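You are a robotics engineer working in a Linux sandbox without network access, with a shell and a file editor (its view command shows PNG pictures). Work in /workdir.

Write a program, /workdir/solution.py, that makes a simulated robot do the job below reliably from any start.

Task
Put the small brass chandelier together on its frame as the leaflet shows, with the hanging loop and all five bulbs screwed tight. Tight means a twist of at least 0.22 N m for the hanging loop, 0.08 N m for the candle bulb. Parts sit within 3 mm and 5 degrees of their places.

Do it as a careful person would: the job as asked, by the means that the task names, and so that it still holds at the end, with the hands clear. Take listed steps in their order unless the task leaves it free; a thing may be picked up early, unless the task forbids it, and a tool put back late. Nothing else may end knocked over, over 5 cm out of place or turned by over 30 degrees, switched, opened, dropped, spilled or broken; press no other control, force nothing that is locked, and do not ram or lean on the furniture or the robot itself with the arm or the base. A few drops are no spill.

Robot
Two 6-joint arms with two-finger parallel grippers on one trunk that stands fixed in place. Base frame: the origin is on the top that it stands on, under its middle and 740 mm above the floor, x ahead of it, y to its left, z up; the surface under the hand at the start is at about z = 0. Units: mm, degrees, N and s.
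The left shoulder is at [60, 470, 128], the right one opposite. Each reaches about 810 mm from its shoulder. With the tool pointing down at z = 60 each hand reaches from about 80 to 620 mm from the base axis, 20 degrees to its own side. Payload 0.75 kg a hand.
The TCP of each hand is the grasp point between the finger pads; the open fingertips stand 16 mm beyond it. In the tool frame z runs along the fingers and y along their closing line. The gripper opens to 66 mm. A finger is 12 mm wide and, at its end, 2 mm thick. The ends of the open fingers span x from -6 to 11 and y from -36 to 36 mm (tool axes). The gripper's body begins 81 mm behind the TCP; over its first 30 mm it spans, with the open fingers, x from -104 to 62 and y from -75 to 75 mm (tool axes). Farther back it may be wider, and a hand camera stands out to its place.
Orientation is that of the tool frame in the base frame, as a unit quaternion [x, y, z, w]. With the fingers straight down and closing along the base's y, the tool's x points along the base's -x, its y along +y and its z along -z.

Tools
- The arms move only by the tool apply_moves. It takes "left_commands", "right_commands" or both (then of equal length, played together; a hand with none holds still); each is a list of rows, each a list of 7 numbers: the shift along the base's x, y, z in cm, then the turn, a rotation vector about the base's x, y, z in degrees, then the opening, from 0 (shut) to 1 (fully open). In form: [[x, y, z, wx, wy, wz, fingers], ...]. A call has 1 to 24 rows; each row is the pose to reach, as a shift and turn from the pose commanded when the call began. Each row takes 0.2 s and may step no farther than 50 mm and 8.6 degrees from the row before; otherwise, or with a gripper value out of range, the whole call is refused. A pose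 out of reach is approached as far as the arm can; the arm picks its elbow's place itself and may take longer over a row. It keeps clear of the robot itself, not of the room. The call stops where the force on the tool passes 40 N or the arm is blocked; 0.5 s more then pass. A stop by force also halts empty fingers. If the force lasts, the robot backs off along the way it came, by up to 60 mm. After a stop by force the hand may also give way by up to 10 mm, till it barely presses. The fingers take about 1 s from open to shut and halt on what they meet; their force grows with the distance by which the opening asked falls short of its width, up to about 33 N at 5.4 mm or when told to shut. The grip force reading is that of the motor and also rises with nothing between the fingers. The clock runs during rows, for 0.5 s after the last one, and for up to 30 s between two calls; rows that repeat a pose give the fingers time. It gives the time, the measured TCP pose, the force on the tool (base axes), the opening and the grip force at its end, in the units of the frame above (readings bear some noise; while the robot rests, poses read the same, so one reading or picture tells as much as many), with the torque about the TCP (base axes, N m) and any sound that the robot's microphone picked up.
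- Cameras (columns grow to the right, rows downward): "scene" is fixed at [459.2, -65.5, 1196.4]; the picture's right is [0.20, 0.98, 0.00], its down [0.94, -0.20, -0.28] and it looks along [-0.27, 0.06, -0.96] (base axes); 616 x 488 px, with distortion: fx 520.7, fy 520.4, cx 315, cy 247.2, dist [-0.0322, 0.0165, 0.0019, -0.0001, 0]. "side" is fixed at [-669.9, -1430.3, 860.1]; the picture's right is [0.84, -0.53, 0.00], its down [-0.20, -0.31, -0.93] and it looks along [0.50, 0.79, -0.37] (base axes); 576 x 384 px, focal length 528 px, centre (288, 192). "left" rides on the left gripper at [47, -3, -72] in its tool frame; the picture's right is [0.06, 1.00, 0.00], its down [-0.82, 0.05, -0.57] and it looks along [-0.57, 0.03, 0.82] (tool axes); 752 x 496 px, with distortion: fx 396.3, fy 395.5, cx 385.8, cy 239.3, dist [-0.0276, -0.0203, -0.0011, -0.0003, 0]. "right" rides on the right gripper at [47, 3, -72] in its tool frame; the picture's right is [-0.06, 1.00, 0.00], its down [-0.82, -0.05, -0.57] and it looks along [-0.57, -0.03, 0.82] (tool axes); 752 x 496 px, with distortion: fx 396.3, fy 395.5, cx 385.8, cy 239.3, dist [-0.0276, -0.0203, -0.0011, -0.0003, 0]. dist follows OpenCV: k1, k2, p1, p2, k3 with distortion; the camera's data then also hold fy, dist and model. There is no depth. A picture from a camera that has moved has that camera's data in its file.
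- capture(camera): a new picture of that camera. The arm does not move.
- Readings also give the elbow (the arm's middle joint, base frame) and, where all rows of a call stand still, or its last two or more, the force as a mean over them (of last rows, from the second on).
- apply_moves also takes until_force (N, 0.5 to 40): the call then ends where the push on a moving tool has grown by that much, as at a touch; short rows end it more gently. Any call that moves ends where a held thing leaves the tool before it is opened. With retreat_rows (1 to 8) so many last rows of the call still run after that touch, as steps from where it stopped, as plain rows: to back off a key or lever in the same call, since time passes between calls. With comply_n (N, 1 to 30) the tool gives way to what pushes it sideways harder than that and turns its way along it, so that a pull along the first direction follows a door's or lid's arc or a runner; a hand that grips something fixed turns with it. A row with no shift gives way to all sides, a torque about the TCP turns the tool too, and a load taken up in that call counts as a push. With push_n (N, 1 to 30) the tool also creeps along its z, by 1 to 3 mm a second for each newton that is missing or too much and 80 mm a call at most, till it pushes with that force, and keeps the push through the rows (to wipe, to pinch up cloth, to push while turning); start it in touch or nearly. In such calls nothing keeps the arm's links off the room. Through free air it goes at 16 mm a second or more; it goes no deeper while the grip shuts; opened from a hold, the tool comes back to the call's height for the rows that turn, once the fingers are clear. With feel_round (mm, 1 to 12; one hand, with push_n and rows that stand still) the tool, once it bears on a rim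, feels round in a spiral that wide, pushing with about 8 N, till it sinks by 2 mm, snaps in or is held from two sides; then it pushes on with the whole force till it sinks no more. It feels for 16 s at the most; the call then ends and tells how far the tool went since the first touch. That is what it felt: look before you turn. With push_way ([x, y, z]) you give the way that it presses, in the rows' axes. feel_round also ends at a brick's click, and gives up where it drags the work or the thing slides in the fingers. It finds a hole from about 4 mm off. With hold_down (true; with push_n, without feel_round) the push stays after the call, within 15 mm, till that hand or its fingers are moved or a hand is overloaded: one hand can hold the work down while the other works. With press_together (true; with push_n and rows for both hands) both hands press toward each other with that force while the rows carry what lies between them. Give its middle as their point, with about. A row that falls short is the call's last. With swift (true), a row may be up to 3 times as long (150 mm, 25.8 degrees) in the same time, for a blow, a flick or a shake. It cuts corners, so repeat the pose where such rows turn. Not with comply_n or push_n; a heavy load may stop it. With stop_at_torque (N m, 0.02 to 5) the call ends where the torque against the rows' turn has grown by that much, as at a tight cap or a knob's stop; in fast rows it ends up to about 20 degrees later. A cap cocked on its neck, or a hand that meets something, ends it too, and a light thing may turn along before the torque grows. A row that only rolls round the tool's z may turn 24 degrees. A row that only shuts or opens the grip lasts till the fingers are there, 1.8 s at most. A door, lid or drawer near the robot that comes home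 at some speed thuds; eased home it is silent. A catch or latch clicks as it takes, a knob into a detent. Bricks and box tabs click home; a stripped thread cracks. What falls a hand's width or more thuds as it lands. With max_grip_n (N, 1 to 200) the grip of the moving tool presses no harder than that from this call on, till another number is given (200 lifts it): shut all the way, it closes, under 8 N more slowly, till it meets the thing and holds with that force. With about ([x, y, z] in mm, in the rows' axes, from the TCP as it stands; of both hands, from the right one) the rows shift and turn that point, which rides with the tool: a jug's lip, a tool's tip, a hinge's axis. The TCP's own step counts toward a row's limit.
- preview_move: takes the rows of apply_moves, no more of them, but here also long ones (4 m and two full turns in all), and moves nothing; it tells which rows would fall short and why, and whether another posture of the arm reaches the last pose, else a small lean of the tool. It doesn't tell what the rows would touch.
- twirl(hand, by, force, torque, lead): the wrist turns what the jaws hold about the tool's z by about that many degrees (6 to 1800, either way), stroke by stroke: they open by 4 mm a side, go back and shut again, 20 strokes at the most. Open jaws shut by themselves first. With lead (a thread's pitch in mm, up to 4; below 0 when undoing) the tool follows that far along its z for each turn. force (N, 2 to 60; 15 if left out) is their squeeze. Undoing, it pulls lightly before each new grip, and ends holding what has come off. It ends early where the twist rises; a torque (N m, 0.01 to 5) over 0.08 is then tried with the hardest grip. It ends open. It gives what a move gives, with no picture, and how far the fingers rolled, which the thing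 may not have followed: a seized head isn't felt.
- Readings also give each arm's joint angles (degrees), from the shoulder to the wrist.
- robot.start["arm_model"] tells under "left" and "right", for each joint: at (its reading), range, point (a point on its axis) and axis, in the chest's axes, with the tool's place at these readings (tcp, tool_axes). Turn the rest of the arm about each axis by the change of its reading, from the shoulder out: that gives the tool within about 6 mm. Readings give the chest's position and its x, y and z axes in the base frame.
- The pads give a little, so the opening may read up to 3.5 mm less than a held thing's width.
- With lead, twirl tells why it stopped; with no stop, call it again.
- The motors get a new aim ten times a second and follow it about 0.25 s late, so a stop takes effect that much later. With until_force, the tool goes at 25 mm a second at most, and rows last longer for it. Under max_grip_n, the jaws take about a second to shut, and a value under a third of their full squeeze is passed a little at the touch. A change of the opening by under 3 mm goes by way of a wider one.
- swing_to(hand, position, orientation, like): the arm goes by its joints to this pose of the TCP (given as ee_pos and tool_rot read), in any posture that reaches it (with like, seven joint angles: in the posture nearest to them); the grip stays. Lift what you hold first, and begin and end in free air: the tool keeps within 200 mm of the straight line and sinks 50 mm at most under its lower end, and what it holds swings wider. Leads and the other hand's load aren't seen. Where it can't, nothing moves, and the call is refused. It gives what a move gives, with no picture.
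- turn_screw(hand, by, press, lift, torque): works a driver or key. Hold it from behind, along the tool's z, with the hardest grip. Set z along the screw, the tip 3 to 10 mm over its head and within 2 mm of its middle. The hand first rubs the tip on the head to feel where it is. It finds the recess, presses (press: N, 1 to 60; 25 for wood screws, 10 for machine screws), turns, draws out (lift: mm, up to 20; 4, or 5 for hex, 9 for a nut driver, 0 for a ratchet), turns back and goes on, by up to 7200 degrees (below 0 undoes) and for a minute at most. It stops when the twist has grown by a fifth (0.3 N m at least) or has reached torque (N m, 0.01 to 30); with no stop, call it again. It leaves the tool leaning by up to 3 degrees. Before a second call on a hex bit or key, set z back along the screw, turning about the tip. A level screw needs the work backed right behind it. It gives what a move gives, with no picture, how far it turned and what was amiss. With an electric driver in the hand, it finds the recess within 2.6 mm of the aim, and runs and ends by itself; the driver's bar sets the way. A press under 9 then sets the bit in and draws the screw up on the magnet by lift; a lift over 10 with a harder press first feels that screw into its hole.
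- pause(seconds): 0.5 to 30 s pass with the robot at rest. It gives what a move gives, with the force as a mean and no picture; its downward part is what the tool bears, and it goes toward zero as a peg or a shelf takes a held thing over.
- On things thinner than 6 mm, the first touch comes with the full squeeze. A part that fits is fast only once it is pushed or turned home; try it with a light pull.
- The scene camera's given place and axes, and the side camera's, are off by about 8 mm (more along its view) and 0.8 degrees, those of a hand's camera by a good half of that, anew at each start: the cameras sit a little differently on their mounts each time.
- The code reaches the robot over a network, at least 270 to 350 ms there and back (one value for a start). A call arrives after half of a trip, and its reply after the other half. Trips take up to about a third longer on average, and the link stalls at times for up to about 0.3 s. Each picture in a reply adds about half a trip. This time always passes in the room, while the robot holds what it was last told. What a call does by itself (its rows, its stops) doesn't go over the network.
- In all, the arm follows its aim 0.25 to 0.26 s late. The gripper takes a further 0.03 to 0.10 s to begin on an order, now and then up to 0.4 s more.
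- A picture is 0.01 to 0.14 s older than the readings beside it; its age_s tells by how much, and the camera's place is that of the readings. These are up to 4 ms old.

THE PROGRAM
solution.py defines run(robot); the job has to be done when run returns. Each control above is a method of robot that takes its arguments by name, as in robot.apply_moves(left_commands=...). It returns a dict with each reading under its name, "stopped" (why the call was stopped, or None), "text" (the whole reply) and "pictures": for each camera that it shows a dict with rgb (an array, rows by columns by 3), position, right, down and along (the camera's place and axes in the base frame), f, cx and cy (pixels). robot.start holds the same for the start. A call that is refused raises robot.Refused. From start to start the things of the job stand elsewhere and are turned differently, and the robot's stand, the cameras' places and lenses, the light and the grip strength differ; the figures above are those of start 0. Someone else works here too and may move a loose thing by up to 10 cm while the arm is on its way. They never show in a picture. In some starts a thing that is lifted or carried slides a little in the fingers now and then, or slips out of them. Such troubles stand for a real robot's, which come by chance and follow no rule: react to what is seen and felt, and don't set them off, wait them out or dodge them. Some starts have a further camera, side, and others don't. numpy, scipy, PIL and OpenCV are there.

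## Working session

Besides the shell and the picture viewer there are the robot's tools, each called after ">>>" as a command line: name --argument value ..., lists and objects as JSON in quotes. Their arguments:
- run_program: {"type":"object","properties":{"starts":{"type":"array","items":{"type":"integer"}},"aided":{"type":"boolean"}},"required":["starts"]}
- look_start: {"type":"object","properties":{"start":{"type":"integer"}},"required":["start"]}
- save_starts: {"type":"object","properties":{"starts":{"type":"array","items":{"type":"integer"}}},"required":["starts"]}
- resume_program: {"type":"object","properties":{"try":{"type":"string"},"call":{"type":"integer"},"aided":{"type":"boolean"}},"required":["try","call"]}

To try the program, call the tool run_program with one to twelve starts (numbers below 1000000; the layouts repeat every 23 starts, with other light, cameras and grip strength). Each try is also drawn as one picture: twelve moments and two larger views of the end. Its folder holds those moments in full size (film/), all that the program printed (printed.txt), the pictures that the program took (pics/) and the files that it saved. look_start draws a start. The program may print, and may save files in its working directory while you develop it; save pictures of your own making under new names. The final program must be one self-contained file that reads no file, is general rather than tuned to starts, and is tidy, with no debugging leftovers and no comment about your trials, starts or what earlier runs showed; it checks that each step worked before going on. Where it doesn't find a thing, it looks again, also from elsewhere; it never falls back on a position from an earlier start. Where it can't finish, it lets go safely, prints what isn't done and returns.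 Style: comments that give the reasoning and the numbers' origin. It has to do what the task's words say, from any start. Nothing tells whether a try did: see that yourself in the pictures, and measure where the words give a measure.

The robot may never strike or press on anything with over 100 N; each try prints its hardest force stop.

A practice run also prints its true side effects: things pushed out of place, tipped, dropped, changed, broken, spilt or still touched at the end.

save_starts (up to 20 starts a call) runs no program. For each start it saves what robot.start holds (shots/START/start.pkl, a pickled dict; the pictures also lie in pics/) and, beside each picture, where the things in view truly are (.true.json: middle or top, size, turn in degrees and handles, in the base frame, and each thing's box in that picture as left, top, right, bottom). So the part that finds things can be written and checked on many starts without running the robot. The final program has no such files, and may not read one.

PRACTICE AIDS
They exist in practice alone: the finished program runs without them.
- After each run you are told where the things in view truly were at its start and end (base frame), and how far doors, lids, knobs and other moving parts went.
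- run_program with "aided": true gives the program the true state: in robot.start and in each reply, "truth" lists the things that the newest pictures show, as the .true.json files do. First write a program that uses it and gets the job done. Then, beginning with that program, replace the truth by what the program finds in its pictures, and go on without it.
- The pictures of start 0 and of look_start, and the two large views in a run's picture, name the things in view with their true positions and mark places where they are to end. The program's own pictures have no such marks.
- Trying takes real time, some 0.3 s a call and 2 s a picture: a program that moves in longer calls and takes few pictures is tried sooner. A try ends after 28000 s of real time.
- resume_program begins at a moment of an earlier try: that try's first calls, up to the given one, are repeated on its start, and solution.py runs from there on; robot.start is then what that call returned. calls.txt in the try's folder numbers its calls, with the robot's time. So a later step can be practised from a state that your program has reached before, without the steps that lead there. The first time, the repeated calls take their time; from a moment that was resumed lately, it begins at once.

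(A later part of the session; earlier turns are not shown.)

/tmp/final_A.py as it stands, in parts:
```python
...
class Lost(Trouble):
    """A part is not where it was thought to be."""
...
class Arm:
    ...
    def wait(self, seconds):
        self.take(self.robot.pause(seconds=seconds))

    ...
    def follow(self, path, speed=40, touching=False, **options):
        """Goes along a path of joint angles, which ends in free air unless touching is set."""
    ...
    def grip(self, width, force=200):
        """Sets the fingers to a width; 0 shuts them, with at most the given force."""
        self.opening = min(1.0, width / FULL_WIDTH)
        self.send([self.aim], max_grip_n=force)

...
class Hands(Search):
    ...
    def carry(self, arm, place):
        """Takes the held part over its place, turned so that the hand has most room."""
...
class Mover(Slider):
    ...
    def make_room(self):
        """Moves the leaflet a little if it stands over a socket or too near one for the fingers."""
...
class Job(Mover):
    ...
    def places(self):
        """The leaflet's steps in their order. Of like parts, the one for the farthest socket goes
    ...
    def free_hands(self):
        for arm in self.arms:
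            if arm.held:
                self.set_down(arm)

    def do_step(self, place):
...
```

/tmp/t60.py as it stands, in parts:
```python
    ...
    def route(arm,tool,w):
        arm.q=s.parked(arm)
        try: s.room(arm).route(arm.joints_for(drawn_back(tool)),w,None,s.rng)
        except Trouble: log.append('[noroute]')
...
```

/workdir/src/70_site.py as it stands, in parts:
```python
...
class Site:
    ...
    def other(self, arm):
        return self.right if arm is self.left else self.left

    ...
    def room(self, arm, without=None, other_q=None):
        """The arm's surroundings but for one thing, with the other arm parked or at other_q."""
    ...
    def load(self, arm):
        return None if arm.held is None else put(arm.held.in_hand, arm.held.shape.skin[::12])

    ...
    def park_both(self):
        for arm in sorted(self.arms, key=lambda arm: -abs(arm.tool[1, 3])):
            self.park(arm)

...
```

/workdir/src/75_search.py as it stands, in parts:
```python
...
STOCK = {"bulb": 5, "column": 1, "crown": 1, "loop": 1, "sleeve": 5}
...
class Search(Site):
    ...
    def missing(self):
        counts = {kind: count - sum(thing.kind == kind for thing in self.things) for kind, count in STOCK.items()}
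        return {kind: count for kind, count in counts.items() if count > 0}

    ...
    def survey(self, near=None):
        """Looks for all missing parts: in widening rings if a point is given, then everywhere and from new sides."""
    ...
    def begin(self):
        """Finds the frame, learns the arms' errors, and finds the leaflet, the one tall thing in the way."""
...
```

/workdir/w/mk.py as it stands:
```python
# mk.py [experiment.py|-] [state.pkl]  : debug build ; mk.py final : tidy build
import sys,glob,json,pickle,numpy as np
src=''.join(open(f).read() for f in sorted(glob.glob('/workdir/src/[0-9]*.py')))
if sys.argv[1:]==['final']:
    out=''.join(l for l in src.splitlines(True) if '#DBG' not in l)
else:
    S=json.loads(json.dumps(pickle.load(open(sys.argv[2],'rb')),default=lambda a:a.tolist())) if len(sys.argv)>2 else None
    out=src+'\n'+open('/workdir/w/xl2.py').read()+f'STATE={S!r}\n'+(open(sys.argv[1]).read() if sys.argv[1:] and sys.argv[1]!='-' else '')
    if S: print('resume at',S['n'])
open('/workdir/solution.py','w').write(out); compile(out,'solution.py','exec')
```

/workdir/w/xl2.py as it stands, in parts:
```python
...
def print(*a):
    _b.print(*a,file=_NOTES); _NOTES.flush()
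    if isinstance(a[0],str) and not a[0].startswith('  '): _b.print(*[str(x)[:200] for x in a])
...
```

```bash
cd /workdir; grep -E "held|TEXT|confirm|found" runs/050_start30003/notes.txt | cut -c1-150 | head -34; echo; grep -v -E "busy|spot \[" runs/050_start4/notes.txt | cut -c1-170 | sed -n 18,100p; echo; for d in runs/039_* runs/041_* runs/047_*; do grep -H -E "left the tool" $d/notes.txt | cut -c1-170 | head -2; done
```

```text
59 found column [379.9 216.3  40.6] up 1.0 score 0.62 354 0.95 
59 found crown [339.7 335.8  11.7] up 1.0 score 0.65 205 0.95 
59 found sleeve [261.6 446.1  28.6] up 1.0 score 0.5 182 0.93 
59 found bulb [ 320.9 -298.9   51.9] up 1.0 score 0.49 130 0.93 
59 found sleeve [229.4 355.8  28.5] up 1.0 score 0.57 272 0.93 
59 found bulb [ 300.6 -236.3   51.9] up 1.0 score 0.47 142 0.93 
59 found sleeve [234.3 235.2  28.5] up 1.0 score 0.62 437 0.92 
59 found bulb [ 268.2 -350.6   51.8] up 1.0 score 0.48 174 0.91 
59 found bulb [ 227.6 -225.    51.8] up 1.0 score 0.44 150 0.91 
59 found sleeve [165.6 296.6  28.6] up 1.0 score 0.61 269 0.88 
59 found loop [325.6 420.9  26.3] up 1.0 score 0.45 192 0.88 
59 found bulb [ 247.9 -287.8   51.8] up 1.0 score 0.42 149 0.87 
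59 found sleeve [297.3 204.8  28.5] up 1.0 score 0.6 415 0.87 
68  held [-1.3 -0.4 -0.7  0.9  0.4] 197 0.87 est tilt 1.27 [k2]
70  held [-0.  -0.   0.1 -0.  -0.1] 197 0.85 est tilt 0.39 [k3]
88  held [-0.6  0.3  0.   0.  -0. ] 160 0.91 est tilt 0.57 [k8]
91  held [-0.1 -0.1 -0.2  0.6 -3.8] 155 0.97 est tilt 3.63 [k9]
108  held [0.2 1.  0.7 0.  0.1] 107 0.79 est tilt 0.38 [k14]
110  held [ 0.1  0.   0.1 -0.   0. ] 108 0.76 est tilt 0.14 [k15]
  TEXT 115 the left tool went since the first touch: [0.6, -0.2, -0.8]
224  held [ 0.6  0.8 -0.4 -0.   0. ] 78 0.99 est tilt 0.55 [k22]
226  held [-0.3 -0.1  0.1 -0.1  0. ] 79 0.97 est tilt 0.15 [k23]
245  held [ 0.1  0.8 -0.4  0.   0. ] 155 0.89 est tilt 1.21 [k28]
247  held [ 0.  -0.   0.2  0.   0.1] 155 0.78 est tilt 0.18 [k29]
266  held [ 0.1  0.8 -0.  -0.1  0.2] 170 0.96 est tilt 0.93 [k34]
268  held [ 0.2 -0.  -0.  -0.   0.1] 169 0.96 est tilt 0.67 [k35]
291  held [-0.1 -0.1 -0.5  0.   0. ] 168 0.97 est tilt 0.71 [k40]
293  held [ 0.2 -0.  -0.1 -0.   0.1] 168 0.93 est tilt 0.14 [k41]
312  held [-0.4  0.7 -0.  -0.1  0.1] 168 0.98 est tilt 0.75 [k46]
314  held [ 0.2 -0.   0.3 -0.9 -0.1] 167 0.96 est tilt 0.99 [k47]
332  held [-0.3  1.   0.7  0.5 -2.4] 154 0.88 est tilt 2.94 [k52]
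334  held [-0.3  0.  -1.7 -0.1  0. ] 153 0.9 est tilt 0.13 [k53]
419  held [ 0.5 -1.1  0.6 -0.3 -1.7] 153 0.92 est tilt 2.14 [k60]
421  held [-0.2  0.1  0.3  0.2  0. ] 155 0.83 est tilt 0.48 [k61]

60 GRIP hanging loop left [324.5 470.1  -0.1] up 1.0 pitch 40.0 depth -10.0 score 41.66 
70  shut 6.3 [-0.2 -0.8  0.4 -0.2  0.2  0.2] 
72  held [-1.2  0.  -0.5 -0.4  1.7] 114 0.95 est tilt 1.98 [k2]
DROP loop at [624. 221.  27.] n=75
hanging loop: the loop is not where it was
88 found loop [613.6 185.5   7.5] up -0.21 score 0.46 204 0.84 
88 SLIDE d left [613.6 185.5   7.5] w 46 from [616.2 199.1   7.6] to [505.4 263.1   7.6] z [ 0.2 -0.7 -0.6] score 113.2 
96  down [ 1.9 -0.1  1.1 -0.3 -0.2  0.1] [-1.6  0.7  2. ] 26.1 
98  slid [ 1.1 -0.8 -1.2 -0.1  0.   0.2] [ 3.1 -1.1 -1.1] 24.0 
hanging loop: the loop is not where it was
116 found loop [507.9 248.2   7.3] up -0.21 score 0.58 398 0.89 
116 GRIP hanging loop left [507.7 273.9  12.9] up -0.21 pitch 80.0 depth 13.0 score 25.03 
124  shut 25.9 [ 0.9 -0.7  1.3  0.1 -0.1  0.1] 
126  held [ 1.1  0.6 -0.1 -0.1  0. ] 189 0.97 est tilt 103.05 [k5]
RECOVERED loop calls 66 cpu 26
  STOP 130 stopped in row 7 (left hand): the force on the tool changed by as much as was asked; the commanded pose now lies on the row's line, as far along as the tool go
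131  set down [ 0.3 -0.  -0.3 -0.  -0.3  0.1] [-2.4  1.6 -0.6] 25.9 
134 GRIP column left [390.6 186.5  -0.3] up 1.0 pitch 40.0 depth 6.0 score 41.96 
143  shut 45.9 [-0.2 -0.9  0.4 -0.2  0.  -0.2] 
145  held [-0.2  0.5  0.1  0.1  0. ] 219 0.82 est tilt 0.57 [k8]
  STOP 146 stopped in row 14 (left hand): the held thing left the tool; the commanded pose is now the measured one
  TEXT 146 heard: thud
  drop travel the column is not where it was
DROP column at [601. 112.  38.] n=150
column: the column is not where it was
163 found column [528.9 224.8  18.6] up -0.18 score 0.53 343 0.87 
163 GRIP column left [517.7 186.2  25.8] up -0.18 pitch 55.0 depth 6.0 score 29.87 
175  shut 42.9 [ 0.8  0.9 -0.5  0.1 -0.  -0. ] 
177  held [-0.3 -0.3 -0.3  0.1 -0. ] 210 0.8 est tilt 100.58 [k11]
RECOVERED column calls 43 cpu 12
  STOP 184 stopped in row 9 (left hand): the force on the tool changed by as much as was asked; the commanded pose now lies on the row's line, as far along as the tool go
185  set down [-0.9  0.2 -0.9 -0.3  0.4 -0.1] [ 0.2 -0.5  0.8] 42.9 
188 GRIP crown left [328.8 351.9  -0.1] up 1.0 pitch 35.0 depth 6.0 score 35.45 
197  shut 49.8 [ 1.3 -0.6 -0.   0.1 -0.1 -0. ] 
  STOP 198 stopped in row 5 (left hand): the held thing left the tool; the commanded pose is now the measured one
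crown: the crown is not where it was
210 found crown [327.3 349.2  16.9] up 0.61 score 0.56 283 0.91 
210 GRIP crown left [328.5 340.    9.7] up 0.61 pitch 35.0 depth 6.0 score 39.21 
217  shut 48.6 [-0.8  0.  -1.3  0.4  0.4  0.4] 
219  held [-0.2  0.9  0.  -0.1  0. ] 148 0.98 est tilt 52.85 [k16]
  STOP 220 stopped in row 11 (left hand): the held thing left the tool; the commanded pose is now the measured one
  drop travel the crown is not where it was
DROP crown at [597. 176.  27.] n=225
crown: the crown is not where it was
253 gone loop [507.5 273.8  13.1] 705 0.42 
253 found loop [503.2 250.2   7.2] up -0.21 score 0.63 734 0.85 
253 found crown [575.2 485.   11. ] up -1.0 score 0.46 213 0.79 
253 SHIFT left [575.1 484.9  22.8] up -1.0 pitch 140.0 to [365.9 340.2  24.7] [-0.5 -0.9  0.1] 101.56 
261  shut 48.5 [ 1.6 -0.1  0.4 -0.1  0.1  0. ] 
263  held [-1.8  1.4  0.2  0.1  0. ] 329 0.83 est tilt 179.48 [k19]
  STOP 264 stopped in row 5 (left hand): the held thing left the tool; the commanded pose is now the measured one
  TEXT 264 heard: thud
crown: the crown is not where it was
275  inspect [-0.1  0.2 26.5  0.1  0.6  0. ] 4 354 0.2 
287 found crown [500.1 307.9  11.7] up 1.0 score 0.57 168 0.9 
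287 GRIP crown left [500.1 307.9  -0.1] up 1.0 pitch 35.0 depth 6.0 score 35.51 
298  shut 49.3 [ 0.7 -0.4  1.3 -0.1 -0.1 -0.3] 
300  held [ 0.   0.7 -1.1  0.2  0. ] 150 0.97 est tilt 0.59 [k22]
RECOVERED crown calls 112 cpu 82
307  set down [ 1.2 -0.7 -0.9  0.3  0.  -0.6] [-1.1 -0.3  8.1] 49.3 
cpu 173 calls 311

runs/041_start20019/notes.txt:  STOP 71 stopped in row 10 (left hand): the held thing left the tool; the commanded pose is now the measured one
runs/041_start20022/notes.txt:  STOP 97 stopped in row 15 (left hand): the held thing left the tool; the commanded pose is now the measured one
runs/047_start29997/notes.txt:  STOP 132 stopped in row 1 (left hand): the held thing left the tool; the commanded pose is now the measured one
```

```bash
cd /workdir; cat > /tmp/t74.py <<'E'
import pickle,glob,numpy as np,os
np.set_printoptions(precision=1,suppress=True)
for f in sorted(glob.glob('runs/*/log.pkl')):
    try: L=pickle.load(open(f,'rb'))
    except Exception: continue
    ev=[];lifts=[]; hold={}
    for i,e in enumerate(L):
        r=e['r']
        if e['name']!='apply_moves': continue
        for h in('left','right'):
            c=e['kw'].get(h+'_commands')
            if not c: continue
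            prev=next((x['r'] for x in L[:i][::-1] if h+'_grip_width' in x['r']),None)
            if c[-1][6]>0: hold.pop(h,None)
            elif prev and h not in hold and c[-1][2]>3 and 1<prev[h+'_grip_width']<55: hold[h]=1; lifts.append(round(prev[h+'_grip_width']))
            if 'left the tool' in (r.get('stopped') or ''):
                ev.append(f"n{e['n']} lift#{len(lifts)} w{prev[h+'_grip_width']}->{r[h+'_grip_width']} F{prev[h+'_grasp_force']} row {r['stopped'].split()[3]}/{len(c)} z{r[h+'_ee_pos'][2]:.0f}")
    if lifts: print(f.split('/')[1],len(lifts),'; '.join(ev))
E
python3 /tmp/t74.py | awk 'NF>2{print} NF==2{n+=$2;r++} END{print "no-loss runs",r,"lifts",n}'
```

```text
no-loss runs  lifts Traceback (most recent call last):
  File "/tmp/t74.py", line 9, in <module>
    if e['name']!='apply_moves': continue
       ~^^^^^^^^
KeyError: 'name'
```

```bash
cd /workdir; sed -i "s/    ev=\[\];lifts/    if not isinstance(L,list) or not L or not isinstance(L[0],dict) or 'name' not in L[0] or 'n' not in L[0]: continue\n    ev=[];lifts/" /tmp/t74.py; python3 /tmp/t74.py | awk 'NF>2{print} NF==2{n+=$2;r++} END{print "no-loss runs",r,"lifts",n}'; echo; cat > /tmp/t75.py <<'E'
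import glob,re,numpy as np
for f in sorted(glob.glob('/workdir/runs/0[345]*/notes.txt')):
    out=[];cur='';k=0
    for l in open(f):
        m=re.search(r'GRIP (\w+( \w+)?) (left|right)',l)
        if m: cur=m.group(1);k=0
        m=re.search(r' held \[([^\]]*)\]',l)
        if m:
            v=np.array(m.group(1).split(),float);k+=1
            if np.linalg.norm(v[:3])>2.6 or abs(v[3:]).max()>6: out.append(f'{cur}#{k} {v}')
    if out: print(f.split('/')[3],*out)
E
python3 /tmp/t75.py | cut -c1-330
```

```text
031_start13 2 n93 lift#2 w53.7->0.0 F0.3 row 1/2 z73
032_start5 15 n93 lift#2 w50.9->0.0 F33.1 row 5/5 z78
032_start8 3 n128 lift#3 w5.4->0.0 F32.6 row 5/18 z270
036_start7001 3 n113 lift#3 w0.0->0.0 F0.0 row 1/10 z89
041_start20019 1 n71 lift#1 w46.3->0.0 F32.4 row 10/10 z267
041_start20022 17 n97 lift#2 w48.8->0.2 F32.7 row 15/20 z235
043_start0 14 n609 lift#13 w45.3->0.1 F33.2 row 5/5 z80
043_start12 5 n74 lift#1 w44.6->0.0 F0.1 row 1/2 z78; n190 lift#5 w52.5->0.0 F0.1 row 2/4 z80
047_start29997 15 n132 lift#3 w0.1->0.1 F16.1 row 1/18 z90
050_start4 8 n146 lift#3 w45.9->0.0 F33.1 row 14/23 z106; n198 lift#5 w49.8->0.0 F32.6 row 5/5 z70; n220 lift#6 w48.6->0.0 F33.4 row 11/11 z88; n264 lift#7 w48.5->0.2 F32.0 row 5/16 z179
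no-loss runs 70 lifts 735

034_start135 bulb 3#1 [-3.6  0.8  3.7  0.   0. ] bulb 3#3 [ 3.   1.1 -4.3  1.5  3. ]
034_start159 column#1 [ 2.7  0.6 -0.3  0.5  0. ] sleeve 2#1 [3.2 1.  0.4 0.  0. ] sleeve 3#1 [ 3.   0.3  0.5 -0.1  0.1]
034_start183 hanging loop#1 [3.  0.4 0.9 0.1 0.1] sleeve 2#1 [ 2.8  0.5  0.9 -0.1  0.2] sleeve 3#1 [3.6 0.1 0.9 0.1 0.1] sleeve 4#1 [ 3.5 -1.1  1.   0.1  0.1] sleeve 5#1 [ 2.3 -1.4 -0.7  0.1  0.3]
034_start2001 hanging loop#1 [-1.3  2.3  0.7  0.1  0. ] sleeve 2#1 [ 2.8  2.3  0.1 -0.1  0.1] sleeve 3#1 [ 2.6  2.8  0.  -0.6  0.2] sleeve 5#1 [2.5 2.  0.5 0.  0.1] bulb 2#1 [-3.2  1.5  2.9  0.1  0. ] bulb 3#1 [-0.9  2.7  0.3  1.4  2.6]
034_start3015 column#2 [-0.4 -0.2 -3.5  0.1 -0.1] crown#4 [ 2.6  0.4 -0.7  0.1  0. ] crown#7 [ 2.9  1.1 -0.1 -0.1 -0.1] crown#8 [ 0.7  1.5  3.  -0.2 -0. ]
034_start4027 crown#7 [ 2.6 -1.3 -0.1 -0.  -0.1] crown#12 [ 1.3  0.4 -2.3 -0.1 -0.9]
034_start5039 crown#1 [ 3.  -0.7  1.2 -0.   0.1] crown#5 [ 3.4 -0.5  0.5 -0.1 -0. ] crown#6 [ 3.3 -0.7  0.3 -0.   0. ] crown#8 [ 3.2 -1.3  1.1 -0.1 -0. ] crown#9 [ 4.1 -1.8 -1.4 -0.  -0. ] crown#12 [ 3.6 -0.8 -1.2 -0.1  0.1]
036_start111 crown#3 [ 0.  -0.1 -7.5 -0.  12.5] bulb 2#2 [ 2.2 -0.2 10.7  1.7 -7.7]
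036_start3015 crown#2 [ 1.  -0.   5.   0.8 -4.4] sleeve 2#1 [3.1 0.8 0.8 0.1 0. ] sleeve 5#1 [ 2.8  1.9  0.  -0.   0.1]
036_start7001 crown#1 [ 3.4  0.6 -1.4 -2.9 -0.4]
036_start7004 column#1 [-2.2  0.8 -1.2  0.1  0. ] crown#2 [ 3.6 -0.4 -0.2  0.5 -1.4] sleeve 2#1 [-3.  -0.5 -0.8 -0.1  2.1] sleeve 3#1 [-2.5  0.9 -0.9 -0.   0. ] sleeve 3#2 [-0.1 -0.   3.   0.   0. ] sleeve 4#1 [-2.8 -0.2 -1.   0.   0. ] sleeve 5#1 [-2.9  0.4 -0.7 -0.1 -0. ]
036_start7016 hanging loop#1 [-3.4 -0.2 -1.7  0.3  1.9] sleeve 2#1 [-3.2  1.3 -1.2 -0.  -0. ] sleeve 3#1 [-3.2  1.1 -1.6  0.  -0. ] sleeve 4#1 [-3.9  1.8 -1.2 -0.1 -0. ]
036_start7019 crown#1 [ 1.1 -2.6  0.9 -0.1 -0. ] crown#3 [-8.6 -1.9 -0.6  0.7  4.3] crown#1 [-2.3 -1.2  0.8 -0.   0. ] crown#3 [ -7.8  -0.8  -7.2   0.6 -12.3] crown#6 [-2.3  1.4  3.   1.  13. ] crown#3 [-8.3 -0.2 -0.8 -0.1  5.7] crown#5 [  8.3  -0.4   6.9   0.2 -11.7] sleeve 2#1 [ 2.8 -1.7  0.5 -0.   0.1] sleeve 4#1 [ 2.  -2.1  
036_start7022 column#1 [-1.8  2.5 -0.5 -0.   0.1] crown#1 [-3.6  2.2 -1.2  0.  -0.2] hanging loop#1 [-2.8  2.9 -0.8 -0.7  0.9] sleeve 4#1 [-1.6  2.1 -1.1 -0.1  0. ] sleeve 5#1 [-1.7  2.9 -0.7  0.   0. ]
039_start10014 hanging loop#3 [-8.1 -0.3 -5.  -0.7 27.8] sleeve 1#1 [-0.5  2.7  0.1 -0.   0. ]
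039_start10027 bulb 3#2 [-0.2  0.1 -4.4 -0.3  0. ]
039_start7001 sleeve 2#2 [-0.6 -0.1  2.6 -0.  -1.2] bulb 1#1 [  0.4  -0.5   7.4   0.4 -12.3]
039_start7007 hanging loop#1 [ 3.  -0.2 -0.4  1.2 -2.1] sleeve 4#2 [-1.5  0.1  3.5  0.8 -0.7]
040_start7004 bulb 1#1 [-1.5  0.1  2.2  0.2 -0.1]
041_start20007 bulb 2#2 [-1.7 -0.1 -2.3 -0.5  0.5]
041_start20013 hanging loop#3 [ 0.1 -1.  -5.6 -1.9 11.1]
043_start0 hanging loop#2 [ 2.4  2.9  1.7 -0.   0. ] hanging loop#3 [6.3 1.6 1.  0.  0. ]
043_start12 crown#1 [-7.6  2.1 -8.7 -0.  -0. ] crown#2 [ 2.8  0.  -1.5  0.   1.6]
043_start3 crown#2 [ 4.8 -1.3  0.1  0.1 -0. ] crown#1 [ 3.   2.3 -0.9 -3.4 -0.3]
046_start17 crown#2 [-2.7 -0.6 -0.5  0.1  0.2]
047_start29999 bulb 2#1 [-1.8  1.   1.7 -0.  -0. ]
```

```bash
cd /workdir; export OMP_NUM_THREADS=1; cp -r src /tmp/src_050; cat > /tmp/x55.py <<'E'
def xrun(sp):
    job=Job(sp); job.begin(); job.survey(); job.steps=job.places(); job.make_room()
    rng=np.random.default_rng(int(abs(sp.start['left_ee_pos'][0]*1000+sp.start['right_wrist_force'][0]*77)))
    S={}
    def put_on(arm,place):
        if not S['armed']: return Job.put_on(job,arm,place)
        S['armed']=False; th=arm.held
        def travel(arm,q):
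            way=[arm.q,*job.room(arm,other_q=job.other(arm).q).route(q,arm.width,job.load(arm),job.rng,20)]
            fine=np.vstack([np.linspace(a,b,int(abs(a-b).max()/3)+2)[1:] for a,b in zip(way,way[1:])])
            arm.follow(fine[:int(len(fine)*rng.uniform(.4,1))])
        job.travel=travel
        try: job.carry(arm,place)
        finally: del job.travel
        print(f'DROP {th.kind} at {th.T[:3,3].round()} n={sp.n}')
        arm.held=None; arm.grip(66); arm.wait(1); raise Lost(th)
    job.put_on=put_on
    class Started(BaseException): pass
    def screw(place): raise Started
    job.screw=screw
    for k in (0,1,2,3,8):
        place=job.steps[k]; S['armed']=True; n0=sp.n; t0=_time.process_time()
        try:
            try: job.do_step(place)
            except Started: place.done=True
            print(f'RECOVERED {place.kind} calls {sp.n-n0} cpu {_time.process_time()-t0:.0f}')
        except Trouble as e:
            print(f'FAILED {place.kind}: {e} n={sp.n}')
            for kind,c in job.missing().items(): STOCK[kind]-=c
            try: job.free_hands(); job.park_both()
            except Trouble as e: print('then',e); return
            if k<2: return
    job.park_both()
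E
python3 w/mk.py /tmp/x55.py
```

```text
(no output)
```

>>> run_program --starts '[1,6,14,19]'

```text
start 1: the program ran to its end; ended at 1408 s after 593 calls; force stops 1, the hardest at 40 N; side effects: none; picture: runs/051_start1/film.png
truly, at the start (base frame, mm): brass column middle [258.0, 202.0, 41.0], turned -100.0 degrees; brass crown middle [455.0, 323.0, 12.0], turned -89.0 degrees; candle sleeve middle [127.0, 283.0, 29.0], turned -127.0 degrees; candle sleeve middle [142.0, 363.0, 29.0], turned -91.0 degrees; candle sleeve middle [115.0, 170.0, 29.0], turned -114.0 degrees; candle sleeve middle [357.0, 235.0, 29.0], turned -121.0 degrees; candle sleeve middle [352.0, 323.0, 29.0], turned -104.0 degrees; hanging loop middle [280.0, 337.0, 27.0], turned -90.0 degrees; candle bulb middle [313.0, -115.0, 52.0], turned -86.0 degrees; candle bulb middle [317.0, -181.0, 52.0], turned -86.0 degrees; candle bulb middle [322.0, -247.0, 52.0], turned -86.0 degrees; candle bulb middle [381.0, -143.0, 52.0], turned -86.0 degrees; candle bulb middle [385.0, -209.0, 52.0], turned -86.0 degrees; leaflet middle [541.0, -263.0, 133.0], turned -92.0 degrees; bulb holder middle [350.0, -179.0, 11.0], turned -86.0 degrees
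truly, at the end (base frame, mm): brass column middle [300.0, 10.0, 127.0], turned 127.0 degrees; brass crown middle [299.0, 10.0, 180.0], turned -84.0 degrees; candle sleeve middle [127.0, 283.0, 29.0], turned -127.0 degrees; candle sleeve middle [142.0, 363.0, 29.0], turned -91.0 degrees; candle sleeve middle [204.0, 73.0, 12.0], turned -53.0 degrees; candle sleeve middle [389.0, 425.0, 29.0], turned 105.0 degrees; candle sleeve middle [420.0, -77.0, 123.0], turned 129.0 degrees; hanging loop middle [300.0, 10.0, 228.0], turned -116.0 degrees; candle bulb middle [313.0, -115.0, 52.0], turned -86.0 degrees; candle bulb middle [317.0, -181.0, 52.0], turned -86.0 degrees; candle bulb middle [410.0, -16.0, 17.0], turned 35.0 degrees; candle bulb middle [381.0, -143.0, 52.0], turned -86.0 degrees; candle bulb middle [420.0, 97.0, 189.0], turned -175.0 degrees; bulb holder middle [350.0, -179.0, 11.0], turned -86.0 degrees; leaflet middle [541.0, -263.0, 133.0], turned -92.0 degrees; tall side middle [270.0, 724.0, 51.0], turned 0.0 degrees
DROP column at [276. 227. 159.] n=71
column: the column is not where it was
column: the column is not where it was
column: a part had to be set down elsewhere first
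column: the column is not where it was
RECOVERED column calls 146 cpu 47
DROP crown at [332.  60. 313.] n=218
crown: the crown is not where it was
crown: the crown is not where it was
RECOVERED crown calls 104 cpu 54
hanging loop: the loop is not where it was
DROP loop at [295.  52. 243.] n=346
hanging loop: the loop is not where it was
hanging loop: the loop is not where it was
RECOVERED loop calls 133 cpu 65
DROP sleeve at [200.  36. 253.] n=457
sleeve 1: the sleeve is not where it was
RECOVERED sleeve calls 81 cpu 41
DROP bulb at [ 359. -128.  160.] n=537
bulb 1: the bulb is not where it was
RECOVERED bulb calls 68 cpu 35
cpu 295 calls 593

start 6: the program ran to its end; ended at 1462 s after 613 calls; force stops 0; side effects: none; picture: runs/051_start6/film.png
truly, at the start (base frame, mm): brass column middle [202.0, 152.0, 41.0], turned -110.0 degrees; brass crown middle [256.0, 229.0, 12.0], turned -87.0 degrees; candle sleeve middle [127.0, 339.0, 29.0], turned -66.0 degrees; candle sleeve middle [191.0, 328.0, 29.0], turned -59.0 degrees; candle sleeve middle [61.0, 198.0, 29.0], turned -114.0 degrees; candle sleeve middle [342.0, 375.0, 29.0], turned -66.0 degrees; candle sleeve middle [145.0, 242.0, 29.0], turned -87.0 degrees; hanging loop middle [382.0, 305.0, 27.0], turned -54.0 degrees; candle bulb middle [216.0, -266.0, 52.0], turned -84.0 degrees; candle bulb middle [223.0, -331.0, 52.0], turned -84.0 degrees; candle bulb middle [230.0, -397.0, 52.0], turned -84.0 degrees; candle bulb middle [285.0, -291.0, 52.0], turned -84.0 degrees; candle bulb middle [292.0, -357.0, 52.0], turned -84.0 degrees; bulb holder middle [256.0, -328.0, 11.0], turned -84.0 degrees; leaflet middle [513.0, -296.0, 133.0], turned -89.0 degrees
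truly, at the end (base frame, mm): brass column middle [300.0, 11.0, 127.0], turned -51.0 degrees; brass crown middle [300.0, 10.0, 180.0], turned 93.0 degrees; candle sleeve middle [127.0, 339.0, 29.0], turned -66.0 degrees; candle sleeve middle [191.0, 328.0, 29.0], turned -59.0 degrees; candle sleeve middle [353.0, -191.0, 12.0], turned 166.0 degrees; candle sleeve middle [420.0, -78.0, 123.0], turned -64.0 degrees; candle sleeve middle [145.0, 242.0, 29.0], turned -87.0 degrees; hanging loop middle [300.0, 10.0, 228.0], turned -127.0 degrees; candle bulb middle [215.0, -266.0, 52.0], turned -84.0 degrees; candle bulb middle [222.0, -331.0, 52.0], turned -84.0 degrees; candle bulb middle [229.0, -397.0, 52.0], turned -84.0 degrees; candle bulb middle [420.0, 97.0, 189.0], turned 178.0 degrees; candle bulb middle [459.0, 31.0, 18.0], turned 175.0 degrees; bulb holder middle [255.0, -328.0, 11.0], turned -84.0 degrees; leaflet middle [513.0, -296.0, 133.0], turned -89.0 degrees; tall side middle [270.0, 724.0, 51.0], turned 0.0 degrees
DROP column at [286.  74. 236.] n=80
column: the column is not where it was
column: the column is not where it was
column: the column is not where it was
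column: the column is not where it was
RECOVERED column calls 181 cpu 87
crown: the crown is not where it was
DROP crown at [195.  58. 222.] n=280
crown: the crown is not where it was
RECOVERED crown calls 100 cpu 47
DROP loop at [359. 121. 157.] n=361
hanging loop: the loop is not where it was
hanging loop: the loop is not where it was
RECOVERED loop calls 98 cpu 71
DROP sleeve at [ 372. -124.  317.] n=461
sleeve 1: the sleeve is not where it was
RECOVERED sleeve calls 72 cpu 22
DROP bulb at [460. -92. 175.] n=529
bulb 1: the bulb is not where it was
RECOVERED bulb calls 95 cpu 42
cpu 321 calls 613

start 14: the program ran to its end; ended at 1719 s after 635 calls; force stops 0; side effects: chand column was dropped, not set down; chand crown was dropped, not set down; picture: runs/051_start14/film.png
truly, at the start (base frame, mm): brass column middle [410.0, 265.0, 41.0], turned -107.0 degrees; brass crown middle [377.0, 369.0, 12.0], turned -84.0 degrees; candle sleeve middle [89.0, 329.0, 29.0], turned -114.0 degrees; candle sleeve middle [58.0, 274.0, 29.0], turned -95.0 degrees; candle sleeve middle [210.0, 189.0, 29.0], turned -130.0 degrees; candle sleeve middle [233.0, 350.0, 29.0], turned -104.0 degrees; candle sleeve middle [271.0, 223.0, 29.0], turned -122.0 degrees; hanging loop middle [311.0, 449.0, 27.0], turned -124.0 degrees; candle bulb middle [295.0, -214.0, 52.0], turned -117.0 degrees; candle bulb middle [265.0, -273.0, 52.0], turned -117.0 degrees; candle bulb middle [235.0, -332.0, 52.0], turned -117.0 degrees; candle bulb middle [339.0, -273.0, 52.0], turned -117.0 degrees; candle bulb middle [309.0, -332.0, 52.0], turned -117.0 degrees; bulb holder middle [295.0, -288.0, 11.0], turned -117.0 degrees; leaflet middle [547.0, -206.0,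 133.0], turned -87.0 degrees
truly, at the end (base frame, mm): brass column middle [300.0, 10.0, 127.0], turned 150.0 degrees; brass crown middle [300.0, 10.0, 180.0], turned -20.0 degrees; candle sleeve middle [89.0, 329.0, 29.0], turned -114.0 degrees; candle sleeve middle [58.0, 274.0, 29.0], turned -95.0 degrees; candle sleeve middle [371.0, -144.0, 12.0], turned -19.0 degrees; candle sleeve middle [419.0, -77.0, 123.0], turned -84.0 degrees; candle sleeve middle [170.0, 367.0, 29.0], turned -6.0 degrees; hanging loop middle [300.0, 10.0, 228.0], turned -148.0 degrees; candle bulb middle [295.0, -214.0, 52.0], turned -117.0 degrees; candle bulb middle [265.0, -273.0, 52.0], turned -117.0 degrees; candle bulb middle [235.0, -332.0, 52.0], turned -117.0 degrees; candle bulb middle [420.0, 97.0, 189.0], turned -178.0 degrees; candle bulb middle [396.0, -32.0, 17.0], turned -111.0 degrees; bulb holder middle [295.0, -288.0, 11.0], turned -117.0 degrees; tall side middle [270.0, 724.0, 51.0], turned 0.0 degrees
DROP column at [301.  11. 241.] n=68
column: the column is not where it was
RECOVERED column calls 137 cpu 455
DROP crown at [402. 192. 153.] n=207
crown: the crown is not where it was
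crown: the crown is not where it was
crown: the crown is not where it was
RECOVERED crown calls 167 cpu 140
DROP loop at [377. 237. 151.] n=378
hanging loop: the loop is not where it was
hanging loop: a part had to be set down elsewhere first
RECOVERED loop calls 103 cpu 116
DROP sleeve at [366. -53. 220.] n=479
sleeve 1: the sleeve is not where it was
RECOVERED sleeve calls 78 cpu 42
DROP bulb at [429.  70. 178.] n=557
bulb 1: the bulb is not where it was
RECOVERED bulb calls 90 cpu 51
cpu 859 calls 635

start 19: the program ran to its end; ended at 1337 s after 530 calls; force stops 0; side effects: none; picture: runs/051_start19/film.png
truly, at the start (base frame, mm): brass column middle [375.0, 201.0, 41.0], turned -126.0 degrees; brass crown middle [425.0, 351.0, 12.0], turned -54.0 degrees; candle sleeve middle [123.0, 243.0, 12.0], turned 110.0 degrees; candle sleeve middle [43.0, 252.0, 29.0], turned -93.0 degrees; candle sleeve middle [186.0, 295.0, 29.0], turned -109.0 degrees; candle sleeve middle [145.0, 347.0, 29.0], turned -89.0 degrees; candle sleeve middle [179.0, 173.0, 29.0], turned -86.0 degrees; hanging loop middle [354.0, 463.0, 27.0], turned -61.0 degrees; candle bulb middle [214.0, -256.0, 52.0], turned -58.0 degrees; candle bulb middle [249.0, -312.0, 52.0], turned -58.0 degrees; candle bulb middle [283.0, -368.0, 52.0], turned -58.0 degrees; candle bulb middle [288.0, -249.0, 52.0], turned -58.0 degrees; candle bulb middle [322.0, -306.0, 52.0], turned -58.0 degrees; bulb holder middle [277.0, -295.0, 11.0], turned -58.0 degrees; leaflet middle [552.0, -263.0, 133.0], turned -89.0 degrees
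truly, at the end (base frame, mm): brass column middle [299.0, 10.0, 127.0], turned 42.0 degrees; brass crown middle [300.0, 10.0, 180.0], turned 37.0 degrees; candle sleeve middle [123.0, 243.0, 12.0], turned 110.0 degrees; candle sleeve middle [419.0, -77.0, 123.0], turned 23.0 degrees; candle sleeve middle [183.0, 295.0, 29.0], turned -116.0 degrees; candle sleeve middle [145.0, 347.0, 29.0], turned -89.0 degrees; candle sleeve middle [208.0, -187.0, 12.0], turned 64.0 degrees; hanging loop middle [286.0, 69.0, 9.0], turned 75.0 degrees; candle bulb middle [343.0, -210.0, 16.0], turned -74.0 degrees; candle bulb middle [249.0, -312.0, 52.0], turned -58.0 degrees; candle bulb middle [420.0, 97.0, 189.0], turned -128.0 degrees; candle bulb middle [288.0, -249.0, 52.0], turned -58.0 degrees; candle bulb middle [322.0, -306.0, 52.0], turned -58.0 degrees; bulb holder middle [277.0, -295.0, 11.0], turned -58.0 degrees; tall side middle [270.0, 724.0, 51.0], turned 0.0 degrees; leaflet middle [552.0, -263.0, 133.0], turned -89.0 degrees
column: the column is not where it was
DROP column at [314.  93. 196.] n=102
column: the column is not where it was
column: the column is not where it was
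RECOVERED column calls 192 cpu 341
DROP crown at [417. 198. 145.] n=280
crown: the crown is not where it was
RECOVERED crown calls 72 cpu 53
DROP loop at [372. 138. 192.] n=350
hanging loop: the loop is not where it was
FAILED loop: neither hand gets at the loop n=389
DROP sleeve at [200. -40. 301.] n=404
sleeve 1: the sleeve is not where it was
RECOVERED sleeve calls 78 cpu 43
DROP bulb at [ 225. -107.  188.] n=482
bulb 1: the bulb is not where it was
RECOVERED bulb calls 61 cpu 20
cpu 560 calls 530
```

```bash
cd /workdir; grep -n "STOP" runs/051_start1/notes.txt | cut -c1-200; n=$(grep -n "STOP" runs/051_start1/notes.txt | grep -v -E "asked|left the tool" | head -1 | cut -d: -f1); sed -n $((n-14)),$((n+8))p runs/051_start1/notes.txt | cut -c1-200; echo ----14; grep -v -E "spot \[" runs/051_start14/notes.txt | awk '/DROP column/{p=1} p{print} /RECOVERED column/{exit}' | cut -c1-150 | head -50; echo ----19;  grep -v -E "spot \[|busy" runs/051_start19/notes.txt | awk '/GRIP column/{p=1} p{print} /RECOVERED column/{exit}' | cut -c1-150 | head -40; grep -h confirm runs/051*/notes.txt
```

```text
38:  STOP 106 stopped in row 9 (left hand): the held thing left the tool; the commanded pose is now the measured one
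122:  STOP 320 stopped in row 1 (left hand): the held thing left the tool; the commanded pose is now the measured one
147:  STOP 398 stopped in row 4 (left hand): the held thing left the tool; the commanded pose is now the measured one
162:  STOP 432 stopped in row 5 (left hand): the force on the tool passed its limit at 40 N (the readings are from after the stop); the commanded pose is now the measured one
195:  STOP 517 stopped in row 2 (left hand): it sank and bears again, or is held from two sides; the commanded pose is now the measured one
hanging loop: the loop is not where it was
414   busy [310. 240.  25.] 0.52 
414   busy [270. 240.  25.] 0.26 
414   busy [270. 110.  25.] 0.14 
414   busy [360. 300.  25.] 0.12 
414 found loop [298.7 235.7   7.3] up -0.21 score 0.56 422 0.87 
414 GRIP hanging loop left [323.  243.9  12.9] up -0.21 pitch 90.0 depth 13.0 score 20.02 
417  spot [-0.4 -0.3 -0.3  0.2 -0.1  1.1] 150 0.91 [k37]
419  spot [ 0.2 -0.1  1.   0.  -0.6 -0.4] 219 0.81 [k38]
423  shut 25.7 [-0.2  0.4  0.6 -0.1 -0.3  0.3] 
425  held [-0.3 -0.4  0.5 -0.  -0.1] 170 0.89 est tilt 102.76 [k39]
428  held [-4.  -0.   0.1  0.  -0. ] 164 0.59 est tilt 0.42 [k40]
428  local [-0.1  0.2  0.1 -0.   0.   0. ] 29 0.45 [k41]
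431    over [-0.3 -0.1  2.6] tilt [-0.1 -0.4] F [ 0.  -4.8 -0.8] w 23.9 
  STOP 432 stopped in row 5 (left hand): the force on the tool passed its limit at 40 N (the readings are from after the stop); the commanded pose is now the measured one
433    down [-0.2 -0.  -1.2] tilt [0.1 0.1] F [ 1.1 -2.2 -1.2] w 23.7 
  TEXT 434 the left tool went since the first touch: [-0.2, 0.6, -0.6]
434    felt [-0.3 -0.1 -1.2] tilt [-1.4  0.2] F [-0.1 -0.8  6.4] w 23.7 
436    turned [-0.3 -0.2 -1.7] tilt [-0.5  0.8] F [-1.9  6.1  8.1] w 23.7 
437    pulled [-0.4 -0.1 -2. ] tilt [ 0.2 -0.5] F [-2.2  6.5 -1.3] w 23.7 
438    pulled [-0.4 -0.2 -2. ] tilt [ 0.6 -0.8] F [-3.5  6.8 -2.1] w 23.7 
439    pulled [-0.3  0.  -2.2] tilt [ 1.2 -1.7] F [-1.2  4.1 -5.1] w 23.7 
RECOVERED loop calls 133 cpu 65
----14
DROP column at [301.  11. 241.] n=68
  TEXT 69 heard: thud, thud
column: the column is not where it was
79  inspect [ 0.2  0.3 -0.1  0.3 -0.2 -0. ] 4 478 0.18 
110 gone sleeve [272.1 220.2  -0.1] 243 0.04 
110   busy [450.   0.  25.] 0.19 
110   busy [270. 100.  25.] 0.17 
110   busy [ 270. -100.   25.] 0.14 
110   busy [180.  10.  25.] 0.13 
141   busy [370. 320.  25.] 0.3 
141   busy [490.   0.  25.] 0.23 
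141   busy [ 290. -190.   25.] 0.21 
141   busy [ 350. -220.   25.] 0.2 
172 found sleeve [173.  365.3  28.5] up 1.0 score 0.58 420 0.79 
172   busy [370. 340.  25.] 0.35 
172   busy [470. 420.  25.] 0.34 
172   busy [310. 430.  25.] 0.29 
172   busy [420. 470.  25.] 0.27 
172 found column [470.5 459.2  19.1] up -0.2 score 0.48 163 0.92 
172 GRIP column left [510.1 452.9  27.2] up -0.2 pitch 55.0 depth 11.0 score 20.31 
182  shut 46.6 [ 0.6 -0.1 -0.7  0.2  0.2 -0.2] 
184  held [ 0.2 -0.1  1.   0.  -0. ] 217 0.88 est tilt 100.51 [k5]
187  held [ 0.1 -0.1 -0.   0.1  0.1] 217 0.84 est tilt 0.78 [k6]
187  local [-0.1  0.1 -0.   0.   0.  -0. ] 27 0.96 [k7]
189    over [ 0.6 -0.2  4.8] tilt [ 0.  -0.3] F [ 3.1 -1.7  0. ] w 46.6 
190    down [-0.2 -0.4 -7.7] tilt [0.  0.2] F [ 1.1 -1.1 -1.6] w 46.6 
191    home [  -0.    -0.9 -116.7] tilt [0.3 0.5] F [-2.7  6.2  5.9] w 46.6 
195 DONE column [ -0.3  -0.   -1.5  -0.6   0.2 -52.3] 
RECOVERED column calls 137 cpu 455
----19
75 GRIP column left [374.5 206.2  -0.3] up 1.0 pitch 40.0 depth 6.0 score 41.96 
column: the column is not where it was
92 found column [308.2 226.9  40.5] up 1.0 score 0.63 474 0.95 
92 GRIP column left [308.3 226.8  -0.4] up 1.0 pitch 40.0 depth 6.0 score 41.96 
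99  shut 42.7 [ 0.   0.  -1.7 -0.4  0.3  0.3] 
101  held [ 0.5  0.2 -0.2  0.  -0.3] 197 0.83 est tilt 0.46 [k3]
DROP column at [314.  93. 196.] n=102
  TEXT 103 heard: thud, thud
column: the column is not where it was
113  inspect [-0.   0.1 22.4  0.5  0.4  0. ] 4 490 0.14 
207 found column [330.8 431.6  19. ] up -0.17 score 0.48 428 0.83 
207 SHIFT left [290.8 427.7  26. ] up -0.17 pitch 110.0 to [290.3 365.2  20. ] [-0.5 -0.9  0.1] 112.59 
217  shut 43.2 [-0.1  0.8  0.3  0.2 -0.1  0. ] 
219  held [-0.3  1.  -0.2 -0.2 -0.2] 194 0.89 est tilt 100.15 [k6]
  STOP 225 stopped in row 8 (left hand): the force on the tool changed by as much as was asked; the commanded pose now lies on the row's line, as far 
226  set down [-1.2  1.  -1.2 -0.1 -0.4 -0.2] [ 0.7 -0.2 -0.1] 43.2 
column: the column is not where it was
242 found column [264.5 324.2  19. ] up -0.19 score 0.54 374 0.86 
242 GRIP column left [284.8 358.9  26.6] up -0.19 pitch -55.0 depth 6.0 score 5.95 
  STOP 249 stopped in row 2 (left hand): the arm was blocked (hand on something outside); the commanded pose is now the measured one
252  shut 43.9 [ 4.4  1.5  3.9  1.   2.4 -3.1] 
254  held [-0.5 -1.8 -0.6  1.9 -0. ] 145 0.98 est tilt 99.41 [k10]
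257  held [-0.  -0.1 -0.   0.  -0.2] 142 0.94 est tilt 0.56 [k11]
257  local [-0.1 -0.2 -0.1  0.1 -0.   0. ] 368 0.94 [k12]
261    over [ 0.7 -0.4  4.3] tilt [ 0.2 -0.1] F [ 1.1 -0.5 -1.5] w 43.9 
262    down [-0.2 -0.8 -6.9] tilt [-0.   0.2] F [0.  2.  1.4] w 43.9 
263    home [  -0.9   -0.4 -116.1] tilt [-0.1  0.5] F [0.8 1.5 3.2] w 43.4 
267 DONE column [-1.5 -0.3 -0.4  0.   0.1 67.2] 
RECOVERED column calls 192 cpu 341
612 confirm bulb [395.4 -36.3  15.9] 5 180 0.78 
68 confirm sleeve [183.9 298.   28.7] 3 283 0.81 
75 confirm sleeve [142.3 349.6  28.6] 3 296 0.65 
389 confirm loop [286.6  73.2   7. ] 5 374 0.75 
65 confirm bulb [ 220.6 -264.6   51.9] 3 180 0.86 
186 confirm column [227.5 121.   18.6] 4 305 0.86 
581 confirm bulb [461.8  35.3  17.1] 4 221 0.8 
```

```bash
cd /workdir; python3 w/mk.py final; cat > /tmp/tidy.py <<'E'
import ast,re,collections
s=open('/workdir/solution.py').read()
print('lines',s.count('\n'),'triple blanks',s.count('\n\n\n\n'),'long',[i+1 for i,l in enumerate(s.split('\n')) if len(l)>120],'dbg',re.findall(r'DBG|note\(|pickle|truth|open\(',s))
t=ast.parse(s)
names=collections.Counter(re.findall(r'[A-Za-z_]\w*',s))
for n in ast.walk(t):
    if isinstance(n,(ast.FunctionDef,ast.ClassDef)) and names[n.name]<2: print('unused',n.name)
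    if isinstance(n,ast.Name) and isinstance(n.ctx,ast.Store) and names[n.id]<2: print('unused var',n.id)
    if isinstance(n,ast.Attribute) and isinstance(n.ctx,ast.Store) and names[n.attr]<2: print('unused attr',n.attr)
exec(compile(s,'s','exec'),{})
E
python3 /tmp/tidy.py; md5sum solution.py; cp solution.py /tmp/final_B.py; diff /tmp/final_A.py solution.py | grep -c '^[<>]'
```

```text
lines 2088 triple blanks 0 long [] dbg []
e99911dedd52516cfd7507254a699e28  solution.py
79
```

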